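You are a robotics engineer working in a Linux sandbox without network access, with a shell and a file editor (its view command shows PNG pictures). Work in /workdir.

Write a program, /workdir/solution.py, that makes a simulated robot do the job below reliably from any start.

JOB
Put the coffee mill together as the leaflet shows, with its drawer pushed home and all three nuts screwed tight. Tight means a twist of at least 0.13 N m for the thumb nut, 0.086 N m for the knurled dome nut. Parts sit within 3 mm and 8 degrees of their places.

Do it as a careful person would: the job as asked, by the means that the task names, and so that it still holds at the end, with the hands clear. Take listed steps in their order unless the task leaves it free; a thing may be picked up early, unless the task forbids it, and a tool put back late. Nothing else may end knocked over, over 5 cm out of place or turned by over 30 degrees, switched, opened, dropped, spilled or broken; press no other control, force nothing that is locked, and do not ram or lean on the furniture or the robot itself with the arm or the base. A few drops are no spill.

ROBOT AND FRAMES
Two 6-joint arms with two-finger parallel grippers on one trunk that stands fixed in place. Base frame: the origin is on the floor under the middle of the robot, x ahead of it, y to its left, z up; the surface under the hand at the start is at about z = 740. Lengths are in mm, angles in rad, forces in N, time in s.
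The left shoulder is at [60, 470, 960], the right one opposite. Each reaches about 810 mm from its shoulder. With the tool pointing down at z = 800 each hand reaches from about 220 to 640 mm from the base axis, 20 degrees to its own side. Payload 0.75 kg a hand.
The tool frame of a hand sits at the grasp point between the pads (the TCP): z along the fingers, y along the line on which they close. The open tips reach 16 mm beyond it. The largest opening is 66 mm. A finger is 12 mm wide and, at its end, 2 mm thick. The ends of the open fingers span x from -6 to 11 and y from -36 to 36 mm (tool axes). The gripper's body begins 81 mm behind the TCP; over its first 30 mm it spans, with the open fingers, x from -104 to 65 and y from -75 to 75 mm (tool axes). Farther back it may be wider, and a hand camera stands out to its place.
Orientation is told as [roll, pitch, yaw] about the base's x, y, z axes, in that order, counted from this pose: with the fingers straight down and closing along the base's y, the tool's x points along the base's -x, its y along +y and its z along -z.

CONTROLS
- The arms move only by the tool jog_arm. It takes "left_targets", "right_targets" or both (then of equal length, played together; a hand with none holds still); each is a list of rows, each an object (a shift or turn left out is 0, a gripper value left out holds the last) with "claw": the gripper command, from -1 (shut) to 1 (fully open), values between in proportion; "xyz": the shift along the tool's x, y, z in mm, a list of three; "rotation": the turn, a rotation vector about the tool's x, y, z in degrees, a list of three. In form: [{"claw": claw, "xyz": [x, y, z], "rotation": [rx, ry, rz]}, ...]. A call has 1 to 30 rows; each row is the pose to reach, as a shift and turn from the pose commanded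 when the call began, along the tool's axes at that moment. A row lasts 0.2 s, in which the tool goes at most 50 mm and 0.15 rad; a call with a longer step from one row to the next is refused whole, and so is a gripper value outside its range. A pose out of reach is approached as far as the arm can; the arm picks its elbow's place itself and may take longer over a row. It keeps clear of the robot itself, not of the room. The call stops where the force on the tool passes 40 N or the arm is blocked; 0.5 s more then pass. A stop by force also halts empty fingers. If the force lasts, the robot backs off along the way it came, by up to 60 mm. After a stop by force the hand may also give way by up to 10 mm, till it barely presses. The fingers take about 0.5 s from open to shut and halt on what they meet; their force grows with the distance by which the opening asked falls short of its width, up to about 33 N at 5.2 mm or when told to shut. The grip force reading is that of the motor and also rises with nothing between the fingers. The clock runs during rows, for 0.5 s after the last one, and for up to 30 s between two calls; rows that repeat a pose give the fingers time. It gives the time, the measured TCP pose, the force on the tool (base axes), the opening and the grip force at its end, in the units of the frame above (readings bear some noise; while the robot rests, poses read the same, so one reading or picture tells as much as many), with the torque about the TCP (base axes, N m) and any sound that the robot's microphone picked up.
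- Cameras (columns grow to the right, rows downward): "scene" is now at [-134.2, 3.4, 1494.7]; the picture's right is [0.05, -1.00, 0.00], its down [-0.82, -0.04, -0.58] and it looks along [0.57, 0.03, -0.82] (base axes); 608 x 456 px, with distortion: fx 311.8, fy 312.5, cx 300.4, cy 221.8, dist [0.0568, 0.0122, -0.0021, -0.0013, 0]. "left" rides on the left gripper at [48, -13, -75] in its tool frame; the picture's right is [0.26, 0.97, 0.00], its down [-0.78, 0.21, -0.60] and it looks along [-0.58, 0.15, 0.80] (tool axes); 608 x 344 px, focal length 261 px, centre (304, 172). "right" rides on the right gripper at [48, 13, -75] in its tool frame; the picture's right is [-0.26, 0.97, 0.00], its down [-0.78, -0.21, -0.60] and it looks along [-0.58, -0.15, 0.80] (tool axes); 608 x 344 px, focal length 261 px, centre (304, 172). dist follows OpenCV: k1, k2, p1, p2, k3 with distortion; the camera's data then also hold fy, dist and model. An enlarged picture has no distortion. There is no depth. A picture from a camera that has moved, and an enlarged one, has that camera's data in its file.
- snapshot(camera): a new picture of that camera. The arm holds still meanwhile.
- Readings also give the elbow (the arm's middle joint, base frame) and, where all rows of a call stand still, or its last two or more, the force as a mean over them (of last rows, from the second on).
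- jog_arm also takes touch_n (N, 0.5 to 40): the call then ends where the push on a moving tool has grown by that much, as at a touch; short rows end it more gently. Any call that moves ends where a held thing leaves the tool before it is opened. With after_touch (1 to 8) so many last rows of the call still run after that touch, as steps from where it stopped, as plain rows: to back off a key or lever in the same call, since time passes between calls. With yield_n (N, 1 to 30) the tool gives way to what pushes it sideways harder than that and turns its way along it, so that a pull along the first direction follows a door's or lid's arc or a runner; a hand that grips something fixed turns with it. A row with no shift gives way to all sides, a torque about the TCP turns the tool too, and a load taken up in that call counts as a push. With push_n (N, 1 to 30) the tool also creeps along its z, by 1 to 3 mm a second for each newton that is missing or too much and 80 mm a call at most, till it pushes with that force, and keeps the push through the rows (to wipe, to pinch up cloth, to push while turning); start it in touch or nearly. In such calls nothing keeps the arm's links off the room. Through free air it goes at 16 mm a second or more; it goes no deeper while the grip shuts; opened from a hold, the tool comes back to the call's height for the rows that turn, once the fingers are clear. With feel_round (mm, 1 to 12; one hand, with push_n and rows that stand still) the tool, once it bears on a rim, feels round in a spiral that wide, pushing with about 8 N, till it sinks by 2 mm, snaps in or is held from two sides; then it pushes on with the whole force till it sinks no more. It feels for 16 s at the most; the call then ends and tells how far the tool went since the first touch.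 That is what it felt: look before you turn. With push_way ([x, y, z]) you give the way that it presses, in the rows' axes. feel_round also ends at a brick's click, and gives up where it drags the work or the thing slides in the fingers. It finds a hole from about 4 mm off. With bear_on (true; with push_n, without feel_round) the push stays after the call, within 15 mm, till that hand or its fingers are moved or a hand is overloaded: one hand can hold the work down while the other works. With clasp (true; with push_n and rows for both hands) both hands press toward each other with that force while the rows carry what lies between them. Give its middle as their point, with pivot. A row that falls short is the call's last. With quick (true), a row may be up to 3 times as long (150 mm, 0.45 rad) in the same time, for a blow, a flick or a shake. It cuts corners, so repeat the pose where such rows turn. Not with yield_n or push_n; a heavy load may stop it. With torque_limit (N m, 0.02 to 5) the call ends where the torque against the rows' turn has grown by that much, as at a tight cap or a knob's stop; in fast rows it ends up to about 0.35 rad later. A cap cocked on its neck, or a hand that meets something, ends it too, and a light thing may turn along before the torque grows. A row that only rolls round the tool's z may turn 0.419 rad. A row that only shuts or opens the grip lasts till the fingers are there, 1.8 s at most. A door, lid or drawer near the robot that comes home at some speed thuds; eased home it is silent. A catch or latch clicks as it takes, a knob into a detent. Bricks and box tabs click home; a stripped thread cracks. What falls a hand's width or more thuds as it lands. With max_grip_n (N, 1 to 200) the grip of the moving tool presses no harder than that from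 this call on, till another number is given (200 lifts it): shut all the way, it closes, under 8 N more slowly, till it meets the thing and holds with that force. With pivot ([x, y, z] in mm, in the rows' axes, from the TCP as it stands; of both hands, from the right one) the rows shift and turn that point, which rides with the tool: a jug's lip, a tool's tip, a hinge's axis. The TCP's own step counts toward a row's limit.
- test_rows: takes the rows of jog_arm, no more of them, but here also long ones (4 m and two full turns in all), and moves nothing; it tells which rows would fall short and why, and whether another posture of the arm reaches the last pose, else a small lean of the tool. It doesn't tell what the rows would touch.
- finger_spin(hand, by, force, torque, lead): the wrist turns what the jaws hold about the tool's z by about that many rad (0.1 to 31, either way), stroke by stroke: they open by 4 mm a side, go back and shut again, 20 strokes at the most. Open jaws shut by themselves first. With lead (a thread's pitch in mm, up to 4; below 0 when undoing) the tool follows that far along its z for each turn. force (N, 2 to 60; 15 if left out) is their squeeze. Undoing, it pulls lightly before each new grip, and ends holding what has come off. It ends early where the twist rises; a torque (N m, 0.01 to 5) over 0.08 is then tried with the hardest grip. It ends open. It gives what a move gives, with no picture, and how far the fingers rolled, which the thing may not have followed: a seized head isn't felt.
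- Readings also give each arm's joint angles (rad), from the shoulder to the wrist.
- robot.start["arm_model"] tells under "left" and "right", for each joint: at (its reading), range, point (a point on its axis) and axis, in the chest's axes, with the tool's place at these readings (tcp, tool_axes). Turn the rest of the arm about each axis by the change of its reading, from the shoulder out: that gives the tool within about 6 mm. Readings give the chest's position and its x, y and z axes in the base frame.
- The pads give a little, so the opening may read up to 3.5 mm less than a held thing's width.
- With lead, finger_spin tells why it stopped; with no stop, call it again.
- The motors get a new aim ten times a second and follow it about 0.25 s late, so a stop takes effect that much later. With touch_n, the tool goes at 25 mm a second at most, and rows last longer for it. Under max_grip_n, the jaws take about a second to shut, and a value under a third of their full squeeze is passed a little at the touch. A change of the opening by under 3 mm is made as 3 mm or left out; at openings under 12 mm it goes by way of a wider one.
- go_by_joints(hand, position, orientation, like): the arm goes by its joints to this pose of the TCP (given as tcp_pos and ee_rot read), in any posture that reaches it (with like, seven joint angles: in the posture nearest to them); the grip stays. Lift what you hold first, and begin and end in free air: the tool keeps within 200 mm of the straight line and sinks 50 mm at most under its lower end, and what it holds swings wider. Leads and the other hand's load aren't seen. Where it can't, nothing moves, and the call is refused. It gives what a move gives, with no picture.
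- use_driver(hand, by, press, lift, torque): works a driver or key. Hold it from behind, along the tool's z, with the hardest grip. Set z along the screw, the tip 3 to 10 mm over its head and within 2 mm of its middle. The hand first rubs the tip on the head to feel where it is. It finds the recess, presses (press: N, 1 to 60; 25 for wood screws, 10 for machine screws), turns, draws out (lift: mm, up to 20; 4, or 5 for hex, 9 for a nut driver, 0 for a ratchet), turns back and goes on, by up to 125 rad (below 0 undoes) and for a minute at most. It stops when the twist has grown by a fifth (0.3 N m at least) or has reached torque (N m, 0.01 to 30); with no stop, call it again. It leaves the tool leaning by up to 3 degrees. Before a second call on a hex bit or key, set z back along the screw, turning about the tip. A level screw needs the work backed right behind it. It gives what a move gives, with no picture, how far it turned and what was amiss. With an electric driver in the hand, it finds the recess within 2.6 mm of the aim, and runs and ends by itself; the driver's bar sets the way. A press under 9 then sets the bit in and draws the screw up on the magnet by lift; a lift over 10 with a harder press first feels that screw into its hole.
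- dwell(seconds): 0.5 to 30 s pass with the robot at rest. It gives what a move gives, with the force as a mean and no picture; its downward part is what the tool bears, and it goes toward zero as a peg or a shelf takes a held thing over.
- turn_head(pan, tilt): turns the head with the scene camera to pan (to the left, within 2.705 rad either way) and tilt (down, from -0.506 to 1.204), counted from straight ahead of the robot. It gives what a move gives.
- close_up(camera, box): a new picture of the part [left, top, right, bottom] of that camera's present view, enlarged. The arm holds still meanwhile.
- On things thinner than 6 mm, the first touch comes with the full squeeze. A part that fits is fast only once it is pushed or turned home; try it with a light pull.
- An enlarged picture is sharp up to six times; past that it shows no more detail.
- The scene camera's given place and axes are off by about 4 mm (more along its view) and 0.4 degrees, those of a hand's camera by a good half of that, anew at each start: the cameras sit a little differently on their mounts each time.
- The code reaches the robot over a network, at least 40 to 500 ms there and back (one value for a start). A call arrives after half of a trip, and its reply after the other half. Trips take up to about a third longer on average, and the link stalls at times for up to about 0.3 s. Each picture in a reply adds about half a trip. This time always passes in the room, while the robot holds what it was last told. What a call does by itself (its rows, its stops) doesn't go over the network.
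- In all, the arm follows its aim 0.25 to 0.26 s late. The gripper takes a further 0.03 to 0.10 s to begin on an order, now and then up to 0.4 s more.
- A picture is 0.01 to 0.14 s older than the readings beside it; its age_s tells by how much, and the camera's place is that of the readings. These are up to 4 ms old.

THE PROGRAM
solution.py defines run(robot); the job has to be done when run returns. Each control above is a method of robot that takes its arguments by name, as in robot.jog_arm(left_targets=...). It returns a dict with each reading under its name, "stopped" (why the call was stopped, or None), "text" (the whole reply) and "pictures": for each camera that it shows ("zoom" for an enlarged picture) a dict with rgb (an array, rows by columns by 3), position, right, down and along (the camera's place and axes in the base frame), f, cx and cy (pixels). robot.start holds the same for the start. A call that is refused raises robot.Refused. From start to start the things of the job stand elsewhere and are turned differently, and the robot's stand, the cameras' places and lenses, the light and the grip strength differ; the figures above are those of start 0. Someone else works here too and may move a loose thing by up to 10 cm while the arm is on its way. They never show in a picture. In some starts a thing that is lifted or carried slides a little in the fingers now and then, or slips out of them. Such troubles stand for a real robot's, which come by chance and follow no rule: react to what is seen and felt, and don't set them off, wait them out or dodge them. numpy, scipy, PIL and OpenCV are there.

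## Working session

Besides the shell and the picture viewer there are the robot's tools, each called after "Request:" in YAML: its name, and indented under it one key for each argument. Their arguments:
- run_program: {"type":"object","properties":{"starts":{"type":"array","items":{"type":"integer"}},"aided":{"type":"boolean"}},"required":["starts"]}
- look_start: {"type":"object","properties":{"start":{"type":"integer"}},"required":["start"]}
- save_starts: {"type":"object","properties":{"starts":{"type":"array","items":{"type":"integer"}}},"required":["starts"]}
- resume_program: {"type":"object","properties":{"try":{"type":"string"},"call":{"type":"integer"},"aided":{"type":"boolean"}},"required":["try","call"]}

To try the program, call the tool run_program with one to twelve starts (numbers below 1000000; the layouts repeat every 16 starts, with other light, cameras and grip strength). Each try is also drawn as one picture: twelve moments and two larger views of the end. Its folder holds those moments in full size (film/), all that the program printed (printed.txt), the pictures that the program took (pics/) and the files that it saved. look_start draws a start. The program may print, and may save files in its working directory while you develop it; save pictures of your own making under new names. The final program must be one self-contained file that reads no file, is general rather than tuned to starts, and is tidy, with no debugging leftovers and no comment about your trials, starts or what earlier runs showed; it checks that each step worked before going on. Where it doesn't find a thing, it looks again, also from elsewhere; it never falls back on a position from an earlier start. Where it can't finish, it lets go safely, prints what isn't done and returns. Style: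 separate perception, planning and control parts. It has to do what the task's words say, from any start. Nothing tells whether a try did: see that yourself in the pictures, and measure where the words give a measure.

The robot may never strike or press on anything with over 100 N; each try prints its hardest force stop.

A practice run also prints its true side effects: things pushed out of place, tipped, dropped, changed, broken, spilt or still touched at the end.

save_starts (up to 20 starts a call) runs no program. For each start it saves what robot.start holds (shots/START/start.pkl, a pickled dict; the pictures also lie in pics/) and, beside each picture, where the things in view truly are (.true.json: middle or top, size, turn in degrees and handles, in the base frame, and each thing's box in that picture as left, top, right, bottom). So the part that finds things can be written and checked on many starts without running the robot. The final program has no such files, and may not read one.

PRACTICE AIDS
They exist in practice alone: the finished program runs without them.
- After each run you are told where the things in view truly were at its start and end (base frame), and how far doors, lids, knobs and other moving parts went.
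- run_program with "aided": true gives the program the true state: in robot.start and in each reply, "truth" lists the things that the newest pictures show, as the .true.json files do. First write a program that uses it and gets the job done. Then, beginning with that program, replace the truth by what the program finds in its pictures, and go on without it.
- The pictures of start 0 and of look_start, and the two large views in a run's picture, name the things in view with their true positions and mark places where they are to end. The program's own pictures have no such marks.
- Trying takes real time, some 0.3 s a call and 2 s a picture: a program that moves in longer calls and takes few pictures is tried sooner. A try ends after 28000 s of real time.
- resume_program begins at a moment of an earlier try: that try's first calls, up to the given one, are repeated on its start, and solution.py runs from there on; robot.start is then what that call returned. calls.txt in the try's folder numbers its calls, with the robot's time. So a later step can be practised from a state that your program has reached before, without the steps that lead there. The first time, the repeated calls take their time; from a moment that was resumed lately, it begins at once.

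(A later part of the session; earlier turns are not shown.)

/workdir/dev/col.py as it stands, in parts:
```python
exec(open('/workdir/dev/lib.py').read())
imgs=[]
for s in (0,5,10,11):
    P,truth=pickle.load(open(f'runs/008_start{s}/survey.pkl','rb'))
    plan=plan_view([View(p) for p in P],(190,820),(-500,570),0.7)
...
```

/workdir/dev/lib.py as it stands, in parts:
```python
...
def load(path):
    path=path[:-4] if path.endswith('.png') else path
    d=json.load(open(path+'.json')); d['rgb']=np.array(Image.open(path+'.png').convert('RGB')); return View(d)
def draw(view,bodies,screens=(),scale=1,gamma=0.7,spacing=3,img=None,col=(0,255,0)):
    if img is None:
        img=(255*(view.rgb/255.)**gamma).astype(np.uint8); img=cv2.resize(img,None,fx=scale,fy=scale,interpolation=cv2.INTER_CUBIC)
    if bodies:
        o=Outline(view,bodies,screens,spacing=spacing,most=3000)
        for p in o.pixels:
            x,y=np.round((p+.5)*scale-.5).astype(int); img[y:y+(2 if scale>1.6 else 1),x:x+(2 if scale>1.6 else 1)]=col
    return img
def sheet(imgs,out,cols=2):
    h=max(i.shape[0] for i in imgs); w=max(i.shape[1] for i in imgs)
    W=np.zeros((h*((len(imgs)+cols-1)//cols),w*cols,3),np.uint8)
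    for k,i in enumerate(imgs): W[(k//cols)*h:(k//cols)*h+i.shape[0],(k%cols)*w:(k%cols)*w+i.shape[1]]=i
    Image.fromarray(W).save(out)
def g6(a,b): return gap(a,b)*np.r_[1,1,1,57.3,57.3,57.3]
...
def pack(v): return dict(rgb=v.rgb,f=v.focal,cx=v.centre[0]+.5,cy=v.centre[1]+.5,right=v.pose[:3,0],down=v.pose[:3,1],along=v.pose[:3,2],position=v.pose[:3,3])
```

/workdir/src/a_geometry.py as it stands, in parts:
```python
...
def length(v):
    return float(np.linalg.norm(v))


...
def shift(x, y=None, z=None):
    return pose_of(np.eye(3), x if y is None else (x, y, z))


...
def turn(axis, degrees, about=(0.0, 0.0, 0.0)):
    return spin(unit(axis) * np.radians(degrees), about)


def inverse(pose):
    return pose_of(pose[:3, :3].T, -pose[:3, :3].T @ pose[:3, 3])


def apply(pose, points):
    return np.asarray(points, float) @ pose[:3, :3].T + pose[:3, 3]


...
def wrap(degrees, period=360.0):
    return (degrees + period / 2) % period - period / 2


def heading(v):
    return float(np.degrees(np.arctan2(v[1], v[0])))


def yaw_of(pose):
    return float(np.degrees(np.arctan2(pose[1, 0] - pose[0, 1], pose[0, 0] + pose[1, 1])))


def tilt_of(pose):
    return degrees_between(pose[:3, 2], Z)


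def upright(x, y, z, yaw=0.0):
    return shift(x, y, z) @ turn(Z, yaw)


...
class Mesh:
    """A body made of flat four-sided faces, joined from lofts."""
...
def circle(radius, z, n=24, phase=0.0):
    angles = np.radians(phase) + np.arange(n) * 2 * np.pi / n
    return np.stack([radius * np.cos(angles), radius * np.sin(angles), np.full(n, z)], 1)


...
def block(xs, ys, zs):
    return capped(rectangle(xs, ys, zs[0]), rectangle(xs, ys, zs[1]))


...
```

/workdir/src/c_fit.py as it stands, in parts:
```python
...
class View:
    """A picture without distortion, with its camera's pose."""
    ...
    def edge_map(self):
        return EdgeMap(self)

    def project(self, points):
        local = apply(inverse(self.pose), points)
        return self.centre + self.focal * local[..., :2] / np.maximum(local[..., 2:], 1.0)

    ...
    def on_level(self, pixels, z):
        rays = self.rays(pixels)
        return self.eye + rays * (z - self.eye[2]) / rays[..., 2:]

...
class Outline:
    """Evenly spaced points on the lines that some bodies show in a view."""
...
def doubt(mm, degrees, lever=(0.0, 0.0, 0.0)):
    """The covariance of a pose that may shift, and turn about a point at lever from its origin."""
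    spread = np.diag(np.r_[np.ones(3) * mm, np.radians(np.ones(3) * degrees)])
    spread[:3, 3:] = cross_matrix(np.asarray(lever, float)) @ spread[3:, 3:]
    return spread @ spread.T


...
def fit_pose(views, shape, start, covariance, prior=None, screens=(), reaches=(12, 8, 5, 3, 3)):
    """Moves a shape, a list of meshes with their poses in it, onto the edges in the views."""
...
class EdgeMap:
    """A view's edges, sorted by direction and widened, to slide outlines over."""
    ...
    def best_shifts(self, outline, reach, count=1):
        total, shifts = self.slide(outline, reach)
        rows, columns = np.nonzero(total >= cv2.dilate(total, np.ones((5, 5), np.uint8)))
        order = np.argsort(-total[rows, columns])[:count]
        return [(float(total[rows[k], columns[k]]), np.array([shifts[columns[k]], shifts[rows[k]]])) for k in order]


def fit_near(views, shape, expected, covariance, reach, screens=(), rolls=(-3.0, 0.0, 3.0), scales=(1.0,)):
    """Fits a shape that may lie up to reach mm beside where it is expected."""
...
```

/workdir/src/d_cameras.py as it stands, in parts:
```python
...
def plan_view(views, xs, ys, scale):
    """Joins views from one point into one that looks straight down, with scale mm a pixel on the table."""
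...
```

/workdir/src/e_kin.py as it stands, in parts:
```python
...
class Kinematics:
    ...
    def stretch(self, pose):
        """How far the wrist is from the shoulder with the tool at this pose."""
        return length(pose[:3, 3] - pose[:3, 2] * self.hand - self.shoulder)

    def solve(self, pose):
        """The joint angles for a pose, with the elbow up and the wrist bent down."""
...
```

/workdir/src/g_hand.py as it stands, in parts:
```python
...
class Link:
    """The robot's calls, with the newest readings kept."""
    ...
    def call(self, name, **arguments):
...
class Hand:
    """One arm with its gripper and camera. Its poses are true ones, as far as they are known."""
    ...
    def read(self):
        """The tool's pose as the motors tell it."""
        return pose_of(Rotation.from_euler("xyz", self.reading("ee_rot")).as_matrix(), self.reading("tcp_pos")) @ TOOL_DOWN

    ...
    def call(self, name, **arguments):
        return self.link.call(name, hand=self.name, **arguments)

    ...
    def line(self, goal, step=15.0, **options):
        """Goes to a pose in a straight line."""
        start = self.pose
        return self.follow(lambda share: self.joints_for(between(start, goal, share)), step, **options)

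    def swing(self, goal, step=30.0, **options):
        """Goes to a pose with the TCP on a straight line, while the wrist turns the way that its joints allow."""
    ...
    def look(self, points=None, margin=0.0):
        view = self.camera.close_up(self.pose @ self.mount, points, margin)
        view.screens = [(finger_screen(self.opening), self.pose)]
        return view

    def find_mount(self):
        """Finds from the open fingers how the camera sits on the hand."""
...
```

View /workdir/pics/a.png

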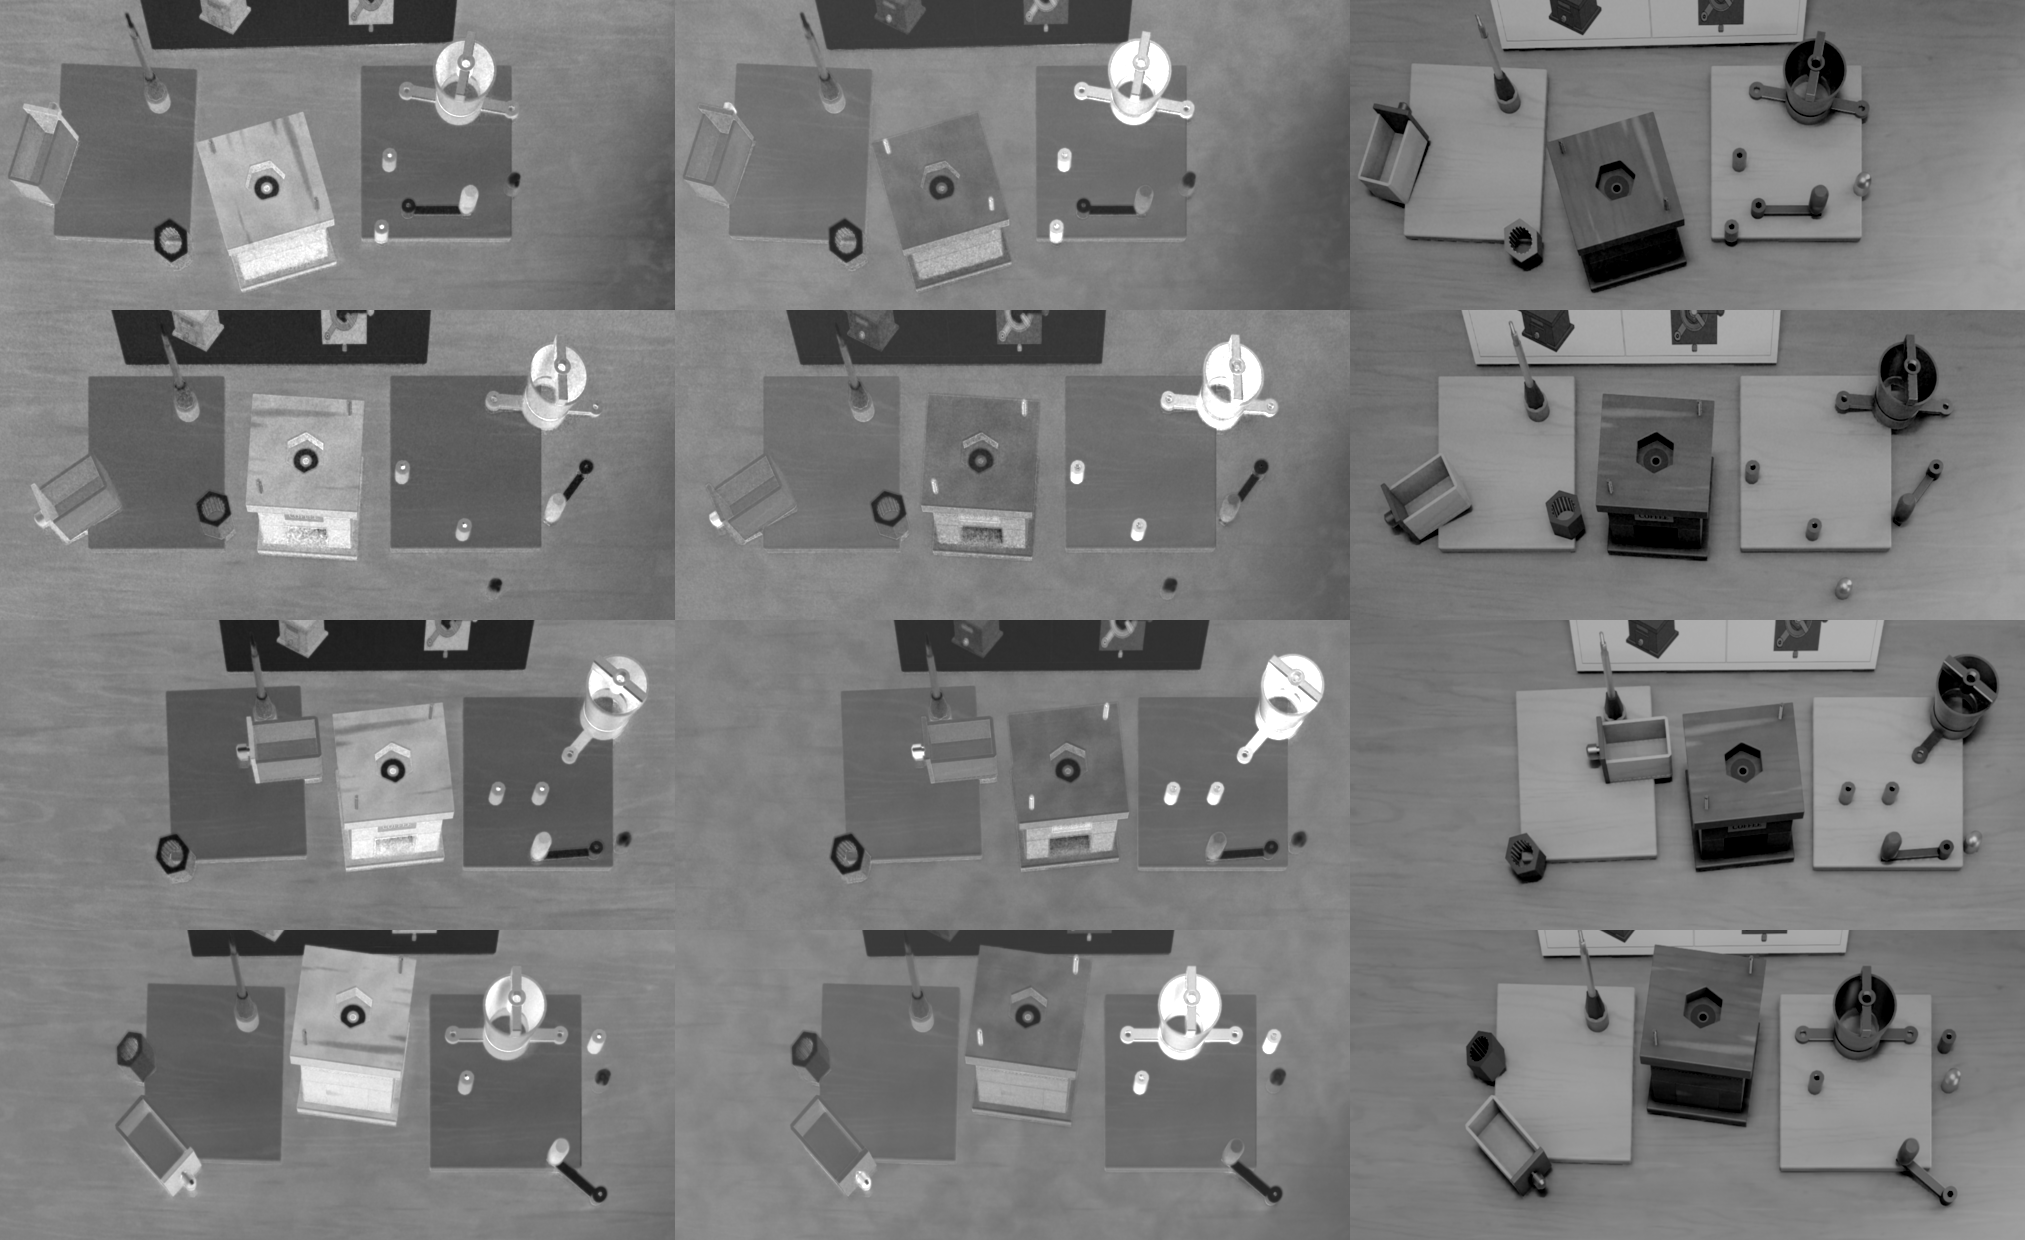

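```bash
cd /workdir && python3 - <<'E'
import json,glob
seen=set()
for s in range(16):
    for f in glob.glob(f'shots/{s}/pics/*scene.true.json'):
        d=json.load(open(f)); d=d if isinstance(d,list) else d.get('things',d)
        for t in d:
            if 'board' in t['name'] or 'leaf' in t['name']: seen.add((t['name'],tuple(t['size'])))
print(seen)
E
cat > src/d_survey.py <<'E'

# =============================================================================
# Perception: finding the parts on the table.
# =============================================================================


def ring_of(radius, z, n=6):
    return circle(radius, z, n).tolist()


class Kind:
    """A sort of part: its shape, after how many degrees it looks the same, and spots of its colours."""

    def __init__(self, name, mesh, period, leans, **spots):
        self.name, self.mesh, self.period, self.leans = name, mesh, period, leans
        self.spots = [(colour, np.array(point, float)) for colour, points in spots.items() for point in points]
        self.shape = [(mesh, HERE)]


KINDS = {kind.name: kind for kind in (
    Kind("box", BOX, 360, (), red=[[x, y, LID_Z] for x in (-62, 0, 62) for y in (-62, 0, 62) if x or y],
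         brass=[[STUD_XY, STUD_XY, 95], [-STUD_XY, -STUD_XY, 95]], plain=ring_of(125, 0, 4)),
    Kind("hopper", HOPPER, 180, (7,), brass=ring_of(38, 40, 8) + [[x, 0, 3] for x in (-75, -55, 55, 75)]),
    Kind("ring", RING, 60, (10, 20), steel=ring_of(19.5, 23, 12)),
    Kind("crank", CRANK, 360, (6, 12), steel=[[0, 0, 8], [20, 0, 3], [35, 0, 3], [50, 0, 3]],
         red=[[80, 0, 18], [80, 0, 30]]),
    Kind("drawer", DRAWER, 360, (6, 12), red=[[x, -35, 36] for x in (-24, -12, 0, 12, 24)], brass=[[0, -50, 24]],
         plain=[[x, y, 30] for x in (-26, 26) for y in (10, 50)]),
    Kind("spindle", SPINDLE, 60, (), steel=ring_of(5, 24, 4) + [[0, 0, 33]], grey=[[0, 0, 100]],
         plain=ring_of(25, 24, 4)),
    Kind("thumb nut", THUMB_NUT, 0, (), brass=ring_of(6.5, 15) + [[0, 0, 5], [0, 0, 10]], plain=ring_of(24, 8)),
    Kind("dome nut", DOME_NUT, 0, (), chrome=ring_of(4, 18, 4), plain=ring_of(22, 12)))}
BOARDS = {"left": Mesh(block((-120, 120), (-95, 95), (0, 9.5))), "right": Mesh(block((-120, 120), (-105, 105), (0, 9.5)))}
TABLE_X, TABLE_Y = (200.0, 790.0), (-500.0, 560.0)
FARTHEST_X = 715.0


def ramp(value, low, high):
    return np.clip((value - low) / (high - low), 0.0, 1.0)


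def colour_maps(view):
    """How much each pixel looks like each material, judged against the table's colour."""
    light = np.log(cv2.GaussianBlur(view.rgb.astype(np.float32), (0, 0), 1.2) + 8.0)
    light -= np.median(light[::4, ::4].reshape(-1, 3), axis=0)
    warm, yellow, dark = light[..., 0] - light[..., 1], light[..., 1] - light[..., 2], -light.mean(2)
    maps = {"brass": ramp(yellow, 0.2, 0.42), "grey": ramp(-warm, 0.08, 0.17) * ramp(-yellow, 0.08, 0.2)}
    maps["red"] = ramp(warm, 0.04, 0.12) * ramp(dark, 0.15, 0.35) * (1 - maps["brass"])
    maps["steel"] = np.maximum(ramp(dark, 0.35, 0.7) * ramp(-warm, -0.06, 0.04), maps["grey"] * ramp(dark, 0.0, 0.3))
    maps["chrome"] = maps["grey"] * ramp(-dark, -0.7, -0.4)
    maps["plain"] = 1 - np.max(list(maps.values()), axis=0)
    return maps


def covered(view, mesh, pose):
    """The pixels that a body takes up."""
    mask = np.zeros(view.rgb.shape[:2], np.uint8)
    for face in np.round(view.project(apply(pose, mesh.faces))).astype(np.int32):
        cv2.fillConvexPoly(mask, face, 1)
    return cv2.dilate(mask, np.ones((7, 7), np.uint8)) > 0


class Survey:
    """What stands where in a plan view. Things that have been found hide what is looked for later."""

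    GRID = 3.0

    def __init__(self, plan):
        self.plan, self.colours, self.bodies = plan, colour_maps(plan), []

    def add(self, mesh, pose):
        self.bodies.append((mesh, pose))
        mask = covered(self.plan, mesh, pose)
        for colour, shares in self.colours.items():
            shares[mask] = 0.7 if colour == "plain" else 0.0

    def guesses(self, kind, stance, count):
        """The poses at which the colours fit best."""
        maps = {colour: cv2.GaussianBlur(shares, (0, 0), 2.5) for colour, shares in self.colours.items()}
        size = (int((FARTHEST_X - TABLE_X[0]) / self.GRID), int((TABLE_Y[1] - TABLE_Y[0]) / self.GRID))
        cells = np.array([[0, 0], [100, 0], [0, 100]], np.float32)
        period, peaks = kind.period if stance is HERE else 360, []
        for yaw in np.arange(0.0, max(period, 1.0), 10.0):
            first = upright(TABLE_X[0], TABLE_Y[0], (TABLE_Z + BOARD_Z) / 2, yaw) @ stance
            own, plain = [], []
            for colour, point in kind.spots:
                pixels = self.plan.project(apply(first, point) + np.c_[cells, np.zeros(3)] * self.GRID)
                warp = cv2.getAffineTransform(cells, pixels.astype(np.float32))
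                shares = cv2.warpAffine(maps[colour], warp, size, flags=cv2.INTER_LINEAR | cv2.WARP_INVERSE_MAP)
                (plain if colour == "plain" else own).append(shares)
            match = np.mean(own, axis=0) * (0.3 + 0.7 * np.mean(plain, axis=0) if plain else 1.0)
            for row, column in zip(*np.nonzero((match >= cv2.dilate(match, np.ones((9, 9)))) & (match > 0.25))):
                peaks.append((match[row, column], yaw, shift(column * self.GRID, row * self.GRID, 0.0) @ first))
        kept = []
        for match, yaw, pose in sorted(peaks, key=lambda peak: -peak[0]):
            middle = apply(pose, kind.mesh.middle)
            if all(length(middle - apply(other, kind.mesh.middle)) > 20 or abs(wrap(yaw - its, max(period, 1))) > 25
                   for _, its, other in kept):
                kept.append((match, yaw, pose))
                if len(kept) == count:
                    break
        return [(match, pose) for match, _, pose in kept]

    def find(self, kind, stance=HERE):
        """The best fit of a kind of part, or None."""
        leans = [HERE] + [turn(way, lean) for lean in kind.leans for way in circle(1, 0, 8)]
        starts = []
        for match, guess in self.guesses(kind, stance, 8 if kind.period == 360 else 4):
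            middle = apply(guess, kind.mesh.middle)
            for yaw in (-10, -5, 0, 5, 10) if kind.period else (0,):
                for lean in leans[:1 if yaw % 10 else None]:
                    pose = shift(middle) @ lean @ turn(Z, yaw) @ shift(-middle) @ guess
                    outline = Outline(self.plan, [(kind.mesh, pose)], self.bodies, 6.0, 150)
                    edges, offset = self.plan.edge_map.best_shifts(outline, 16)[0]
                    there = self.plan.on_level(self.plan.project(middle) + offset, middle[2])
                    starts.append((edges + 0.3 * match, match, shift(there - middle) @ pose))
        starts.sort(key=lambda start: -start[0])
        lean = 4.0 if kind.leans else 0.6
        fits = []
        for _, match, pose in starts[:8]:
            fit = fit_pose([self.plan], kind.shape, pose, doubt([8, 8, 1], [lean, lean, 6]), screens=self.bodies,
                           reaches=(6, 4, 3, 3))
            fits.append((fit.score + 0.3 * match, fit))
        return max(fits, key=lambda fit: fit[0])[1] if fits else None

    def find_board(self, side):
        mesh, fits = BOARDS[side], []
        edges = EdgeMap(self.plan, 4)
        for yaw in range(-12, 13, 2):
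            pose = upright(540.0, 230.0 if side == "left" else -190.0, TABLE_Z, yaw)
            match, offset = edges.best_shifts(Outline(self.plan, [(mesh, pose)], (), 10.0, 150), 230)[0]
            there = self.plan.on_level(self.plan.project(pose[:3, 3]) + offset, TABLE_Z)
            fits.append((match, shift(there - pose[:3, 3]) @ pose))
        pose = max(fits, key=lambda fit: fit[0])[1]
        return fit_pose([self.plan], [(mesh, HERE)], pose, doubt([8, 8, 0.3], [0.1, 0.1, 3]), screens=self.bodies)
E
cat > dev/surv.py <<'E'
exec(open('/workdir/dev/lib.py').read())
NAMES={'box':'coffee mill box','hopper':'mill hopper','ring':'ring burr','crank':'mill crank','drawer':'mill drawer','spindle':'burr spindle','thumb nut':'thumb nut','dome nut':'knurled dome nut'}
imgs=[]
for f in sys.argv[1:]:
    P,truth=pickle.load(open(f+'/survey.pkl','rb')); t0=time.time()
    plan=plan_view([View(p) for p in P],(190,820),(-500,570),0.7); S=Survey(plan); line=[]
    for n in ('box','hopper','ring','crank','drawer','spindle','thumb nut','thumb nut','dome nut'):
        k=KINDS[n]; fit=S.find(k)
        if fit is None: line.append(n+' NONE'); continue
        S.add(k.mesh,fit.pose); c=apply(fit.pose,k.mesh.middle)
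        t=min([t for t in truth if t['name']==NAMES[n]],key=lambda t:length(c-t['centre']))
        e=c-t['centre']
        line.append('%s %.2f d%.0f y%.0f t%.0f/%.0f'%(n[:3],fit.score,length(e[:2]),wrap(yaw_of(fit.pose)-t['yaw'],k.period) if k.period else 0,tilt_of(fit.pose),t.get('tilt',0)))
    B=[]
    for s in BOARDS:
        fit=S.find_board(s); B.append((BOARDS[s],fit.pose)); line.append('%.2f'%fit.score)
    print(f[-2:],'|'.join(line),'%.0fs'%(time.time()-t0))
    imgs.append(draw(plan,S.bodies+B,gamma=1)[:700,80:1500])
sheet(imgs[:4],'pics/a.png',1)
E
python3 dev/surv.py runs/008_start{0,1,2,3,4,5,6,7,8,9,10,11}
```

```text
{('burr board', (190.0, 240.0, 24.0)), ('hopper board', (210.0, 240.0, 10.0))}
t0 box 0.70 d5 y0 t0/0|hop 0.72 d6 y-0 t0/0|rin 0.16 d467 y-26 t20/18|cra 0.76 d6 y0 t0/0|dra 0.73 d5 y0 t12/12|spi 0.60 d6 y-0 t0/0|thu 0.76 d6 y0 t0/0|thu 0.74 d6 y0 t0/0|dom 0.45 d7 y0 t0/0|0.57|0.60 5s
t1 box 0.19 d74 y-90 t1/0|hop 0.72 d13 y-0 t0/0|rin 0.75 d12 y-0 t1/0|cra 0.70 d14 y-1 t2/0|dra 0.23 d18 y9 t11/0|spi 0.60 d13 y7 t0/0|thu 0.77 d13 y0 t0/0|thu 0.75 d13 y0 t0/0|dom 0.43 d15 y0 t0/0|0.44|0.49 6s
t2 box 0.66 d7 y180 t0/0|hop 0.54 d3 y-0 t1/0|rin 0.64 d8 y-0 t1/0|cra 0.71 d9 y-0 t0/0|dra 0.31 d10 y-6 t6/0|spi 0.59 d11 y-4 t0/0|thu 0.73 d3 y0 t0/0|thu 0.69 d5 y0 t0/0|dom 0.37 d6 y0 t0/0|0.48|0.54 5s
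t3 box 0.57 d4 y-0 t0/0|hop 0.70 d7 y0 t0/0|rin 0.73 d8 y0 t1/0|cra 0.21 d262 y-43 t14/9|dra 0.67 d8 y1 t11/11|spi 0.56 d8 y10 t0/0|thu 0.72 d7 y0 t0/0|thu 0.67 d11 y0 t0/0|dom 0.41 d6 y0 t0/0|0.60|0.53 5s
t4 box 0.71 d1 y-0 t0/0|hop 0.68 d5 y-1 t0/0|rin 0.72 d7 y-1 t1/0|cra 0.62 d6 y-1 t2/0|dra 0.69 d6 y0 t11/11|spi 0.52 d10 y7 t0/0|thu 0.72 d6 y0 t0/0|thu 0.73 d6 y0 t0/0|dom 0.36 d4 y0 t0/0|0.63|0.63 5s
t5 box 0.15 d15 y14 t0/0|hop 0.69 d5 y0 t7/7|rin 0.79 d6 y1 t1/0|cra 0.64 d8 y0 t1/0|dra 0.70 d5 y1 t10/10|spi 0.64 d6 y11 t0/0|thu 0.75 d5 y0 t0/0|thu 0.73 d6 y0 t0/0|dom 0.40 d7 y0 t0/0|0.53|0.67 5s
t6 box 0.15 d65 y0 t0/0|hop 0.67 d18 y-0 t1/0|rin 0.71 d18 y0 t1/0|cra 0.69 d18 y0 t1/0|dra 0.69 d15 y-0 t1/0|spi 0.57 d19 y8 t0/0|thu 0.76 d18 y0 t0/0|thu 0.73 d19 y0 t0/0|dom 0.35 d9 y0 t0/0|0.55|0.65 5s
t7 box 0.25 d18 y0 t1/0|hop 0.62 d11 y-0 t1/0|rin 0.71 d10 y-0 t1/0|cra 0.71 d9 y0 t2/0|dra 0.74 d8 y-1 t1/0|spi 0.59 d12 y7 t0/0|thu 0.78 d11 y0 t0/0|thu 0.77 d12 y0 t0/0|dom 0.45 d12 y0 t0/0|0.58|0.66 5s
t8 box 0.68 d5 y180 t0/0|hop 0.66 d4 y0 t0/0|rin 0.73 d2 y0 t0/0|cra 0.65 d5 y-1 t12/13|dra 0.70 d1 y-0 t0/0|spi 0.61 d3 y3 t0/0|thu 0.74 d4 y0 t0/0|thu 0.73 d5 y0 t0/0|dom 0.46 d6 y0 t0/0|0.65|0.63 5s
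t9 box 0.68 d11 y-0 t0/0|hop 0.63 d19 y-0 t1/0|rin 0.71 d17 y-0 t1/0|cra 0.63 d19 y-0 t2/0|dra 0.71 d15 y-0 t1/0|spi 0.61 d19 y8 t0/0|thu 0.78 d20 y0 t0/0|thu 0.76 d21 y0 t0/0|dom 0.47 d11 y0 t0/0|0.70|0.56 5s
10 box 0.11 d26 y-165 t0/0|hop 0.69 d10 y0 t1/0|rin 0.60 d12 y1 t16/17|cra 0.72 d10 y0 t0/0|dra 0.70 d9 y0 t1/0|spi 0.59 d11 y16 t0/0|thu 0.73 d10 y0 t0/0|thu 0.68 d10 y0 t0/0|dom 0.31 d19 y0 t0/0|0.51|0.53 5s
11 box 0.69 d2 y0 t0/0|hop 0.70 d3 y-0 t0/0|rin 0.70 d5 y-0 t21/21|cra 0.72 d2 y-1 t11/12|dra 0.51 d6 y-2 t9/12|spi 0.59 d7 y14 t0/0|thu 0.75 d5 y0 t0/0|thu 0.76 d5 y0 t0/0|dom 0.37 d5 y0 t0/0|0.57|0.61 5s
```

```bash
cd /workdir && python3 - <<'E'
p='/workdir/src/d_survey.py'; s=open(p).read()
a=s.index('    def find(self, kind, stance=HERE):'); b=s.index('    def find_board')
s=s[:a]+'''    def slid(self, kind, pose, reach):
        """How well the outline matches at its best shift within reach mm, and the pose there."""
        middle = apply(pose, kind.mesh.middle)
        outline = Outline(self.plan, [(kind.mesh, pose)], self.bodies, 6.0, 150)
        match, offset = self.plan.edge_map.best_shifts(outline, reach / PLAN_SCALE)[0]
        there = self.plan.on_level(self.plan.project(middle) + offset, middle[2])
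        return match * min(len(outline) / 20, 1.0), shift(there - middle) @ pose

    def refined(self, kind, pose):
        """Turns and tips a guess for as long as its outline matches better."""
        match, pose = self.slid(kind, pose, 8 + kind.mesh.radius / 3)
        for degrees in (10.0, 10.0, 5.0, 5.0, 2.5):
            middle = apply(pose, kind.mesh.middle)
            ways = [*([Z, -Z] if kind.period else []), *(circle(1, 0, 8) if kind.tips else [])]
            tried = [self.slid(kind, turn(way, degrees, middle) @ pose, 8 + kind.mesh.radius / 6) for way in ways]
            match, pose = max([(match, pose), *tried], key=lambda one: one[0])
        return match, pose

    def find(self, kind, stance=HERE):
        """The best fit of a kind of part, or None."""
        starts = [(colours, *self.refined(kind, guess))
                  for colours, guess in self.guesses(kind, stance, 12 if kind.period == 360 else 4)]
        lean, fits = 4.0 if kind.tips else 0.6, []
        for colours, _, pose in sorted(starts, key=lambda start: -start[1] - 0.2 * start[0])[:4]:
            fit = fit_pose([self.plan], kind.shape, pose, doubt([8, 8, 1], [lean, lean, 6]), screens=self.bodies,
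                           reaches=(8, 6, 4, 3, 3))
            fits.append((fit.score + 0.3 * colours, fit))
        return max(fits, key=lambda fit: fit[0])[1] if fits else None

'''+s[b:]
s=s.replace('period, leans, **spots','period, tips, **spots').replace('self.leans = name, mesh, period, leans','self.tips = name, mesh, period, tips')
s=s.replace('360, (), red','360, False, red').replace('180, (7,)','180, True').replace('60, (10, 20)','60, True').replace('360, (6, 12)','360, True').replace('60, (), steel','60, False, steel').replace('0, (), ','0, False, ')
s=s.replace(''' + [[0, 0, 33]], grey=[[0, 0, 100]],
         plain''',''' + [[0, 0, 33]], plain''')
s=s.replace('''    maps["steel"] = np.maximum(ramp(dark, 0.35, 0.7) * ramp(-warm, -0.06, 0.04), maps["grey"] * ramp(dark, 0.0, 0.3))
    maps["chrome"] = maps["grey"] * ramp(-dark, -0.7, -0.4)
    maps["plain"] = 1 - np.max(list(maps.values()), axis=0)
''','''    maps["steel"] = np.maximum(ramp(dark, 0.35, 0.7) * ramp(-warm, -0.06, 0.04), grey)
    maps["chrome"] = grey * ramp(-dark, -0.7, -0.4)
    sheets = cv2.morphologyEx((grey > 0.5).astype(np.uint8), cv2.MORPH_OPEN, np.ones((15, 61), np.uint8))
    sheets = cv2.dilate(cv2.morphologyEx(sheets, cv2.MORPH_CLOSE, np.ones((1, 301), np.uint8)), np.ones((15, 31), np.uint8))
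    maps = {colour: shares * (1 - sheets) for colour, shares in maps.items()}
    maps["plain"] = 1 - np.max(list(maps.values()), axis=0)
''').replace('''    maps = {"brass": ramp(yellow, 0.2, 0.42), "grey": ramp(-warm, 0.08, 0.17) * ramp(-yellow, 0.08, 0.2)}
''','''    grey = ramp(-warm, 0.08, 0.17) * ramp(-yellow, 0.08, 0.2)
    maps = {"brass": ramp(yellow, 0.2, 0.42)}
''').replace("judged against the table's colour.","judged against the table. Paper and the robot count as plain.")
s=s.replace('FARTHEST_X = 715.0','FARTHEST_X = 715.0\nPLAN_SCALE = 0.7')
s=s.replace('''for x in (-62, 0, 62) for y in (-62, 0, 62) if x or y],
         brass=[[STUD_XY, STUD_XY, 95], [-STUD_XY, -STUD_XY, 95]], plain=ring_of(125, 0, 4)),''','''for x in (-64, 0, 64) for y in (-64, 0, 64) if x or y],
         brass=[[STUD_XY, STUD_XY, 95], [-STUD_XY, -STUD_XY, 95]], steel=ring_of(11, POCKET_Z, 4)),''')
open(p,'w').write(s)
E
python3 dev/surv.py runs/008_start{0,1,2,3,4,5,6,7,8,9,10,11} | cut -c1-230
```

```text
t0 box 0.70 d5 y0 t0/0|hop 0.72 d6 y-0 t0/0|rin 0.61 d7 y-1 t18/18|cra 0.75 d6 y0 t0/0|dra 0.72 d5 y0 t12/12|spi 0.57 d6 y9 t0/0|thu 0.76 d6 y0 t0/0|thu 0.74 d6 y0 t0/0|dom 0.47 d7 y0 t0/0|0.61|0.60 6s
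t1 box 0.59 d14 y180 t1/0|hop 0.72 d13 y-0 t0/0|rin 0.74 d12 y0 t1/0|cra 0.69 d13 y-0 t1/0|dra 0.75 d12 y-1 t1/0|spi 0.58 d13 y21 t0/0|thu 0.77 d13 y0 t0/0|thu 0.75 d13 y0 t0/0|dom 0.43 d15 y0 t0/0|0.44|0.49 6s
t2 box 0.66 d7 y180 t0/0|hop 0.54 d3 y-0 t1/0|rin 0.64 d8 y0 t1/0|cra 0.69 d7 y0 t2/0|dra 0.61 d10 y-1 t1/0|spi 0.57 d11 y-6 t0/0|thu 0.73 d3 y0 t0/0|thu 0.69 d5 y0 t0/0|dom 0.37 d6 y0 t0/0|0.50|0.54 6s
t3 box 0.58 d4 y-0 t0/0|hop 0.70 d7 y0 t0/0|rin 0.72 d8 y0 t0/0|cra 0.57 d7 y0 t10/9|dra 0.67 d8 y1 t11/11|spi 0.57 d8 y4 t0/0|thu 0.72 d7 y0 t0/0|thu 0.67 d11 y0 t0/0|dom 0.41 d6 y0 t0/0|0.60|0.55 6s
t4 box 0.71 d1 y-0 t0/0|hop 0.68 d5 y-1 t0/0|rin 0.72 d7 y-1 t1/0|cra 0.61 d5 y-1 t2/0|dra 0.69 d6 y0 t11/11|spi 0.52 d10 y9 t0/0|thu 0.72 d6 y0 t0/0|thu 0.73 d6 y0 t0/0|dom 0.36 d4 y0 t0/0|0.63|0.63 5s
t5 box 0.66 d4 y1 t1/0|hop 0.69 d5 y1 t7/7|rin 0.78 d6 y1 t1/0|cra 0.63 d9 y-0 t2/0|dra 0.69 d5 y1 t10/10|spi 0.62 d6 y-21 t0/0|thu 0.75 d5 y0 t0/0|thu 0.73 d6 y0 t0/0|dom 0.40 d7 y0 t0/0|0.53|0.67 5s
t6 box 0.71 d11 y1 t0/0|hop 0.66 d18 y-0 t1/0|rin 0.71 d18 y0 t1/0|cra 0.69 d17 y0 t1/0|dra 0.69 d15 y-0 t1/0|spi 0.57 d19 y13 t0/0|thu 0.76 d18 y0 t0/0|thu 0.74 d19 y0 t0/0|dom 0.35 d9 y0 t0/0|0.55|0.59 5s
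t7 box 0.68 d2 y-180 t0/0|hop 0.61 d11 y-0 t1/0|rin 0.71 d11 y-1 t1/0|cra 0.70 d10 y0 t2/0|dra 0.74 d8 y-1 t1/0|spi 0.57 d12 y14 t0/0|thu 0.78 d11 y0 t0/0|thu 0.77 d12 y0 t0/0|dom 0.44 d12 y0 t0/0|0.58|0.66 5s
t8 box 0.68 d5 y180 t0/0|hop 0.66 d4 y0 t0/0|rin 0.73 d2 y0 t0/0|cra 0.65 d5 y-1 t12/13|dra 0.70 d1 y-0 t0/0|spi 0.61 d3 y0 t0/0|thu 0.74 d4 y0 t0/0|thu 0.73 d5 y0 t0/0|dom 0.46 d6 y0 t0/0|0.65|0.63 5s
t9 box 0.68 d11 y180 t0/0|hop 0.62 d19 y-0 t1/0|rin 0.71 d17 y-0 t1/0|cra 0.63 d19 y-0 t3/0|dra 0.71 d15 y-0 t1/0|spi 0.60 d19 y15 t0/0|thu 0.78 d20 y0 t0/0|thu 0.76 d21 y0 t0/0|dom 0.47 d11 y0 t0/0|0.70|0.56 6s
10 box 0.50 d16 y-0 t0/0|hop 0.69 d10 y0 t1/0|rin 0.59 d12 y1 t16/17|cra 0.72 d10 y1 t0/0|dra 0.69 d9 y0 t1/0|spi 0.28 d71 y-0 t0/0|thu 0.73 d10 y0 t0/0|thu 0.72 d10 y0 t0/0|dom 0.31 d19 y0 t0/0|0.50|0.48 6s
11 box 0.69 d2 y0 t0/0|hop 0.69 d3 y-0 t0/0|rin 0.71 d5 y-0 t21/21|cra 0.72 d2 y-1 t12/12|dra 0.69 d4 y0 t12/12|spi 0.57 d7 y20 t0/0|thu 0.75 d5 y0 t0/0|thu 0.76 d5 y0 t0/0|dom 0.37 d5 y0 t0/0|0.61|0.61 6s
```

```bash
cd /workdir && cat > dev/surv1.py <<'E'
exec(open('/workdir/dev/lib.py').read())
P,truth=pickle.load(open('runs/008_start10/survey.pkl','rb'))
plan=plan_view([View(p) for p in P],(190,820),(-500,570),0.7); S=Survey(plan)
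for n in ('box','hopper','ring','crank','drawer'):
    k=KINDS[n]; fit=S.find(k); S.add(k.mesh,fit.pose)
k=KINDS['spindle']
for m,g in S.guesses(k,HERE,6): 
    r=S.refined(k,g); print(m,g[:3,3],r[0],r[1][:3,3])
a=draw(plan,S.bodies,gamma=1)[:620,400:1100]
b=np.stack([S.colours[c] for c in('red','brass','steel')],-1)[:620,400:1100]*255
sheet([a,b.astype(np.uint8)],'pics/a.png')
E
python3 dev/surv1.py
```

```text
0.99998873 [674. 160. 745.] 0.46376487612724304 [685.63 171.63 745.  ]
0.9834219 [674. 160. 745.] 0.4865516126155853 [684.34 170.34 745.  ]
0.94865793 [ 434. -359.  745.] 0.27823811769485474 [ 418.49 -318.94  745.  ]
0.90149015 [ 434. -359.  745.] 0.28121939301490784 [ 418.49 -317.65  745.  ]
0.89778167 [614. 127. 745.] 0.6745431423187256 [617.88 127.   745.  ]
0.8471364 [617. 127. 745.] 0.6886818408966064 [618.29 127.   745.  ]
```

View /workdir/pics/a.png

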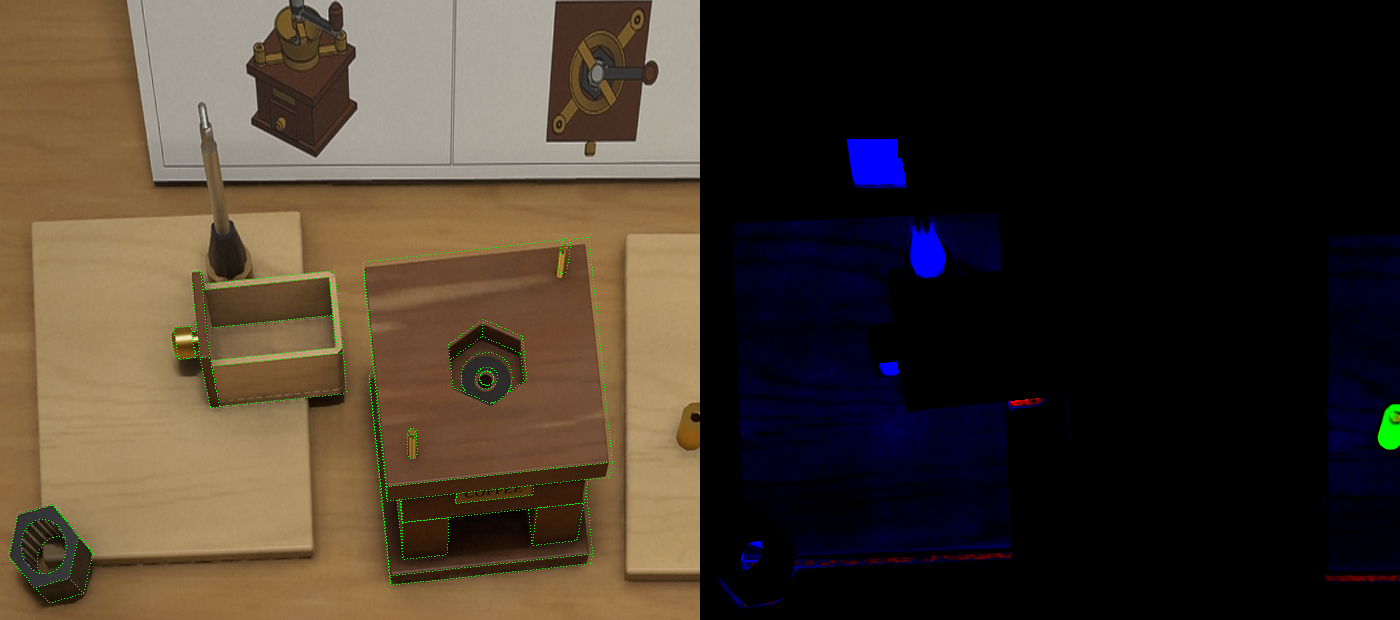

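```bash
cd /workdir && python3 - <<'E'
p='/workdir/src/d_survey.py'; s=open(p).read()
s=s.replace("np.ones((15, 31), np.uint8))","np.ones((15, 151), np.uint8))")
s=s.replace("12 if kind.period == 360 else 4)","12 if kind.period == 360 else 8)")
s=s.replace("first = upright(TABLE_X[0], TABLE_Y[0], (TABLE_Z + BOARD_Z) / 2, yaw) @ stance","first = upright(TABLE_X[0], TABLE_Y[0], level, yaw) @ stance")
s=s.replace("        period, peaks = kind.period if stance is HERE else 360, []\n","        period, peaks = kind.period if stance is HERE else 360, []\n        level = TABLE_Z if kind.mesh is BOX else (TABLE_Z + BOARD_Z) / 2\n")
s=s.replace("""            fit = fit_pose([self.plan], kind.shape, pose, doubt([8, 8, 1], [lean, lean, 6]), screens=self.bodies,
                           reaches=(8, 6, 4, 3, 3))""","""            spread = doubt([8, 8, 6 if kind.mesh is BOX else 1], [lean, lean, 6])
            fit = fit_pose([self.plan], kind.shape, pose, spread, screens=self.bodies, reaches=(12, 8, 6, 4, 3, 3))""")
open(p,'w').write(s)
E
python3 dev/surv.py runs/008_start{0,1,2,3,4,5,6,7,8,9,10,11} | cut -c1-230 | awk -F'|' '{print $1"|"$2"|"$3"|"$4"|"$5"|"$6}'
cat > solution.py <<'E'
exec(open('/workdir/dev/lib.py').read())
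def run(robot):
    link=Link(robot); hands=[Hand(link,n) for n in('left','right')]
    for h in hands: h.find_mount()
    for h,s in zip(hands,(1,-1)): h.swing(shift(300,470*s,1080)@TOOL_DOWN)
    t=[t for t in link.call('snapshot',camera='scene')['truth'] if t['name']=='coffee mill box'][0]
    B=upright(t['centre'][0],t['centre'][1],740,t['yaw']); rng=np.random.default_rng(1); out=[]
    for h,s in zip(hands,(1,-1)):
        n=0; way=heading(B[:3,3]-h.arm.shoulder)
        while n<14:
            R=turn(Z,way+rng.uniform(-70,70))@turn(Y,-rng.uniform(-15,60))@turn(Z,rng.uniform(-150,150))@TOOL_DOWN
            d=rng.uniform(70,260)
            T=shift(apply(B,[0,0,70]))@R@shift(d*0.5,0,-d)
            q=h.arm.solve(T)
            if T[2,3]<900 or h.arm.stretch(T)>590 or q[4]<0.4 or q[4]>2.1 or abs(q[3])>1.3 or abs(q[5])>2.8 or T[0,3]<230: continue
            h.swing(shift(0,0,1)@T); n+=1
            v=h.look()
            f=fit_near([v],[(BOX,HERE)],B,doubt(6,4,h.pose[:3,3]-B[:3,3]),35.0,rolls=(-6,-3,0,3,6),scales=(0.96,1,1.04))
            true=B@inverse(f.pose)@h.pose
            out.append((h.name,h.read,true,f.score,f.covariance,h.slack,pack(v),h.mount))
            print(h.name,round(f.score,2),q,g6(h.read,true))
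        h.swing(shift(300,470*s,1080)@TOOL_DOWN)
    pickle.dump((B,out),open('err.pkl','wb'))
E
```

```text
t0 box 0.74 d5 y-180 t0/0|hop 0.72 d6 y-0 t0/0|rin 0.63 d7 y-0 t18/18|cra 0.30 d518 y-119 t13/0|dra 0.73 d5 y1 t12/12|spi 0.57 d6 y9 t0/0
t1 box 0.68 d12 y-1 t1/0|hop 0.71 d13 y-0 t0/0|rin 0.74 d12 y0 t1/0|cra 0.69 d13 y-0 t1/0|dra 0.75 d12 y-1 t1/0|spi 0.58 d13 y22 t0/0
t2 box 0.69 d9 y-0 t0/0|hop 0.54 d3 y-0 t1/0|rin 0.64 d8 y0 t1/0|cra 0.69 d7 y0 t2/0|dra 0.61 d10 y-1 t1/0|spi 0.57 d11 y-6 t0/0
t3 box 0.66 d7 y180 t0/0|hop 0.69 d7 y0 t0/0|rin 0.72 d8 y0 t0/0|cra 0.57 d7 y0 t10/9|dra 0.67 d8 y1 t11/11|spi 0.57 d8 y4 t0/0
t4 box 0.71 d1 y-0 t0/0|hop 0.68 d5 y-1 t0/0|rin 0.72 d7 y-1 t1/0|cra 0.61 d5 y-1 t2/0|dra 0.69 d6 y0 t11/11|spi 0.52 d10 y9 t0/0
t5 box 0.72 d5 y1 t0/0|hop 0.69 d5 y0 t7/7|rin 0.78 d6 y1 t1/0|cra 0.62 d9 y-0 t2/0|dra 0.69 d5 y1 t10/10|spi 0.61 d6 y24 t0/0
t6 box 0.72 d12 y1 t0/0|hop 0.66 d18 y-0 t1/0|rin 0.71 d18 y0 t1/0|cra 0.28 d517 y108 t21/0|dra 0.69 d15 y-0 t1/0|spi 0.14 d528 y-20 t0/0
t7 box 0.67 d2 y-180 t0/0|hop 0.61 d11 y-0 t1/0|rin 0.70 d11 y-0 t1/0|cra 0.71 d10 y1 t2/0|dra 0.74 d8 y-1 t1/0|spi 0.57 d12 y14 t0/0
t8 box 0.69 d4 y-0 t0/0|hop 0.66 d4 y0 t0/0|rin 0.73 d2 y0 t0/0|cra 0.65 d5 y-1 t12/13|dra 0.70 d1 y-0 t0/0|spi 0.60 d3 y-1 t0/0
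t9 box 0.68 d11 y180 t0/0|hop 0.62 d19 y-0 t1/0|rin 0.71 d17 y-0 t1/0|cra 0.63 d19 y-0 t3/0|dra 0.71 d15 y-0 t1/0|spi 0.59 d19 y11 t1/0
10 box 0.73 d7 y-0 t1/0|hop 0.69 d10 y0 t1/0|rin 0.60 d12 y1 t16/17|cra 0.72 d10 y1 t0/0|dra 0.69 d9 y0 t1/0|spi 0.58 d11 y-2 t0/0
11 box 0.71 d1 y0 t0/0|hop 0.69 d3 y-0 t0/0|rin 0.71 d5 y-0 t21/21|cra 0.72 d2 y-1 t12/12|dra 0.68 d4 y0 t12/12|spi 0.57 d7 y20 t0/0
```

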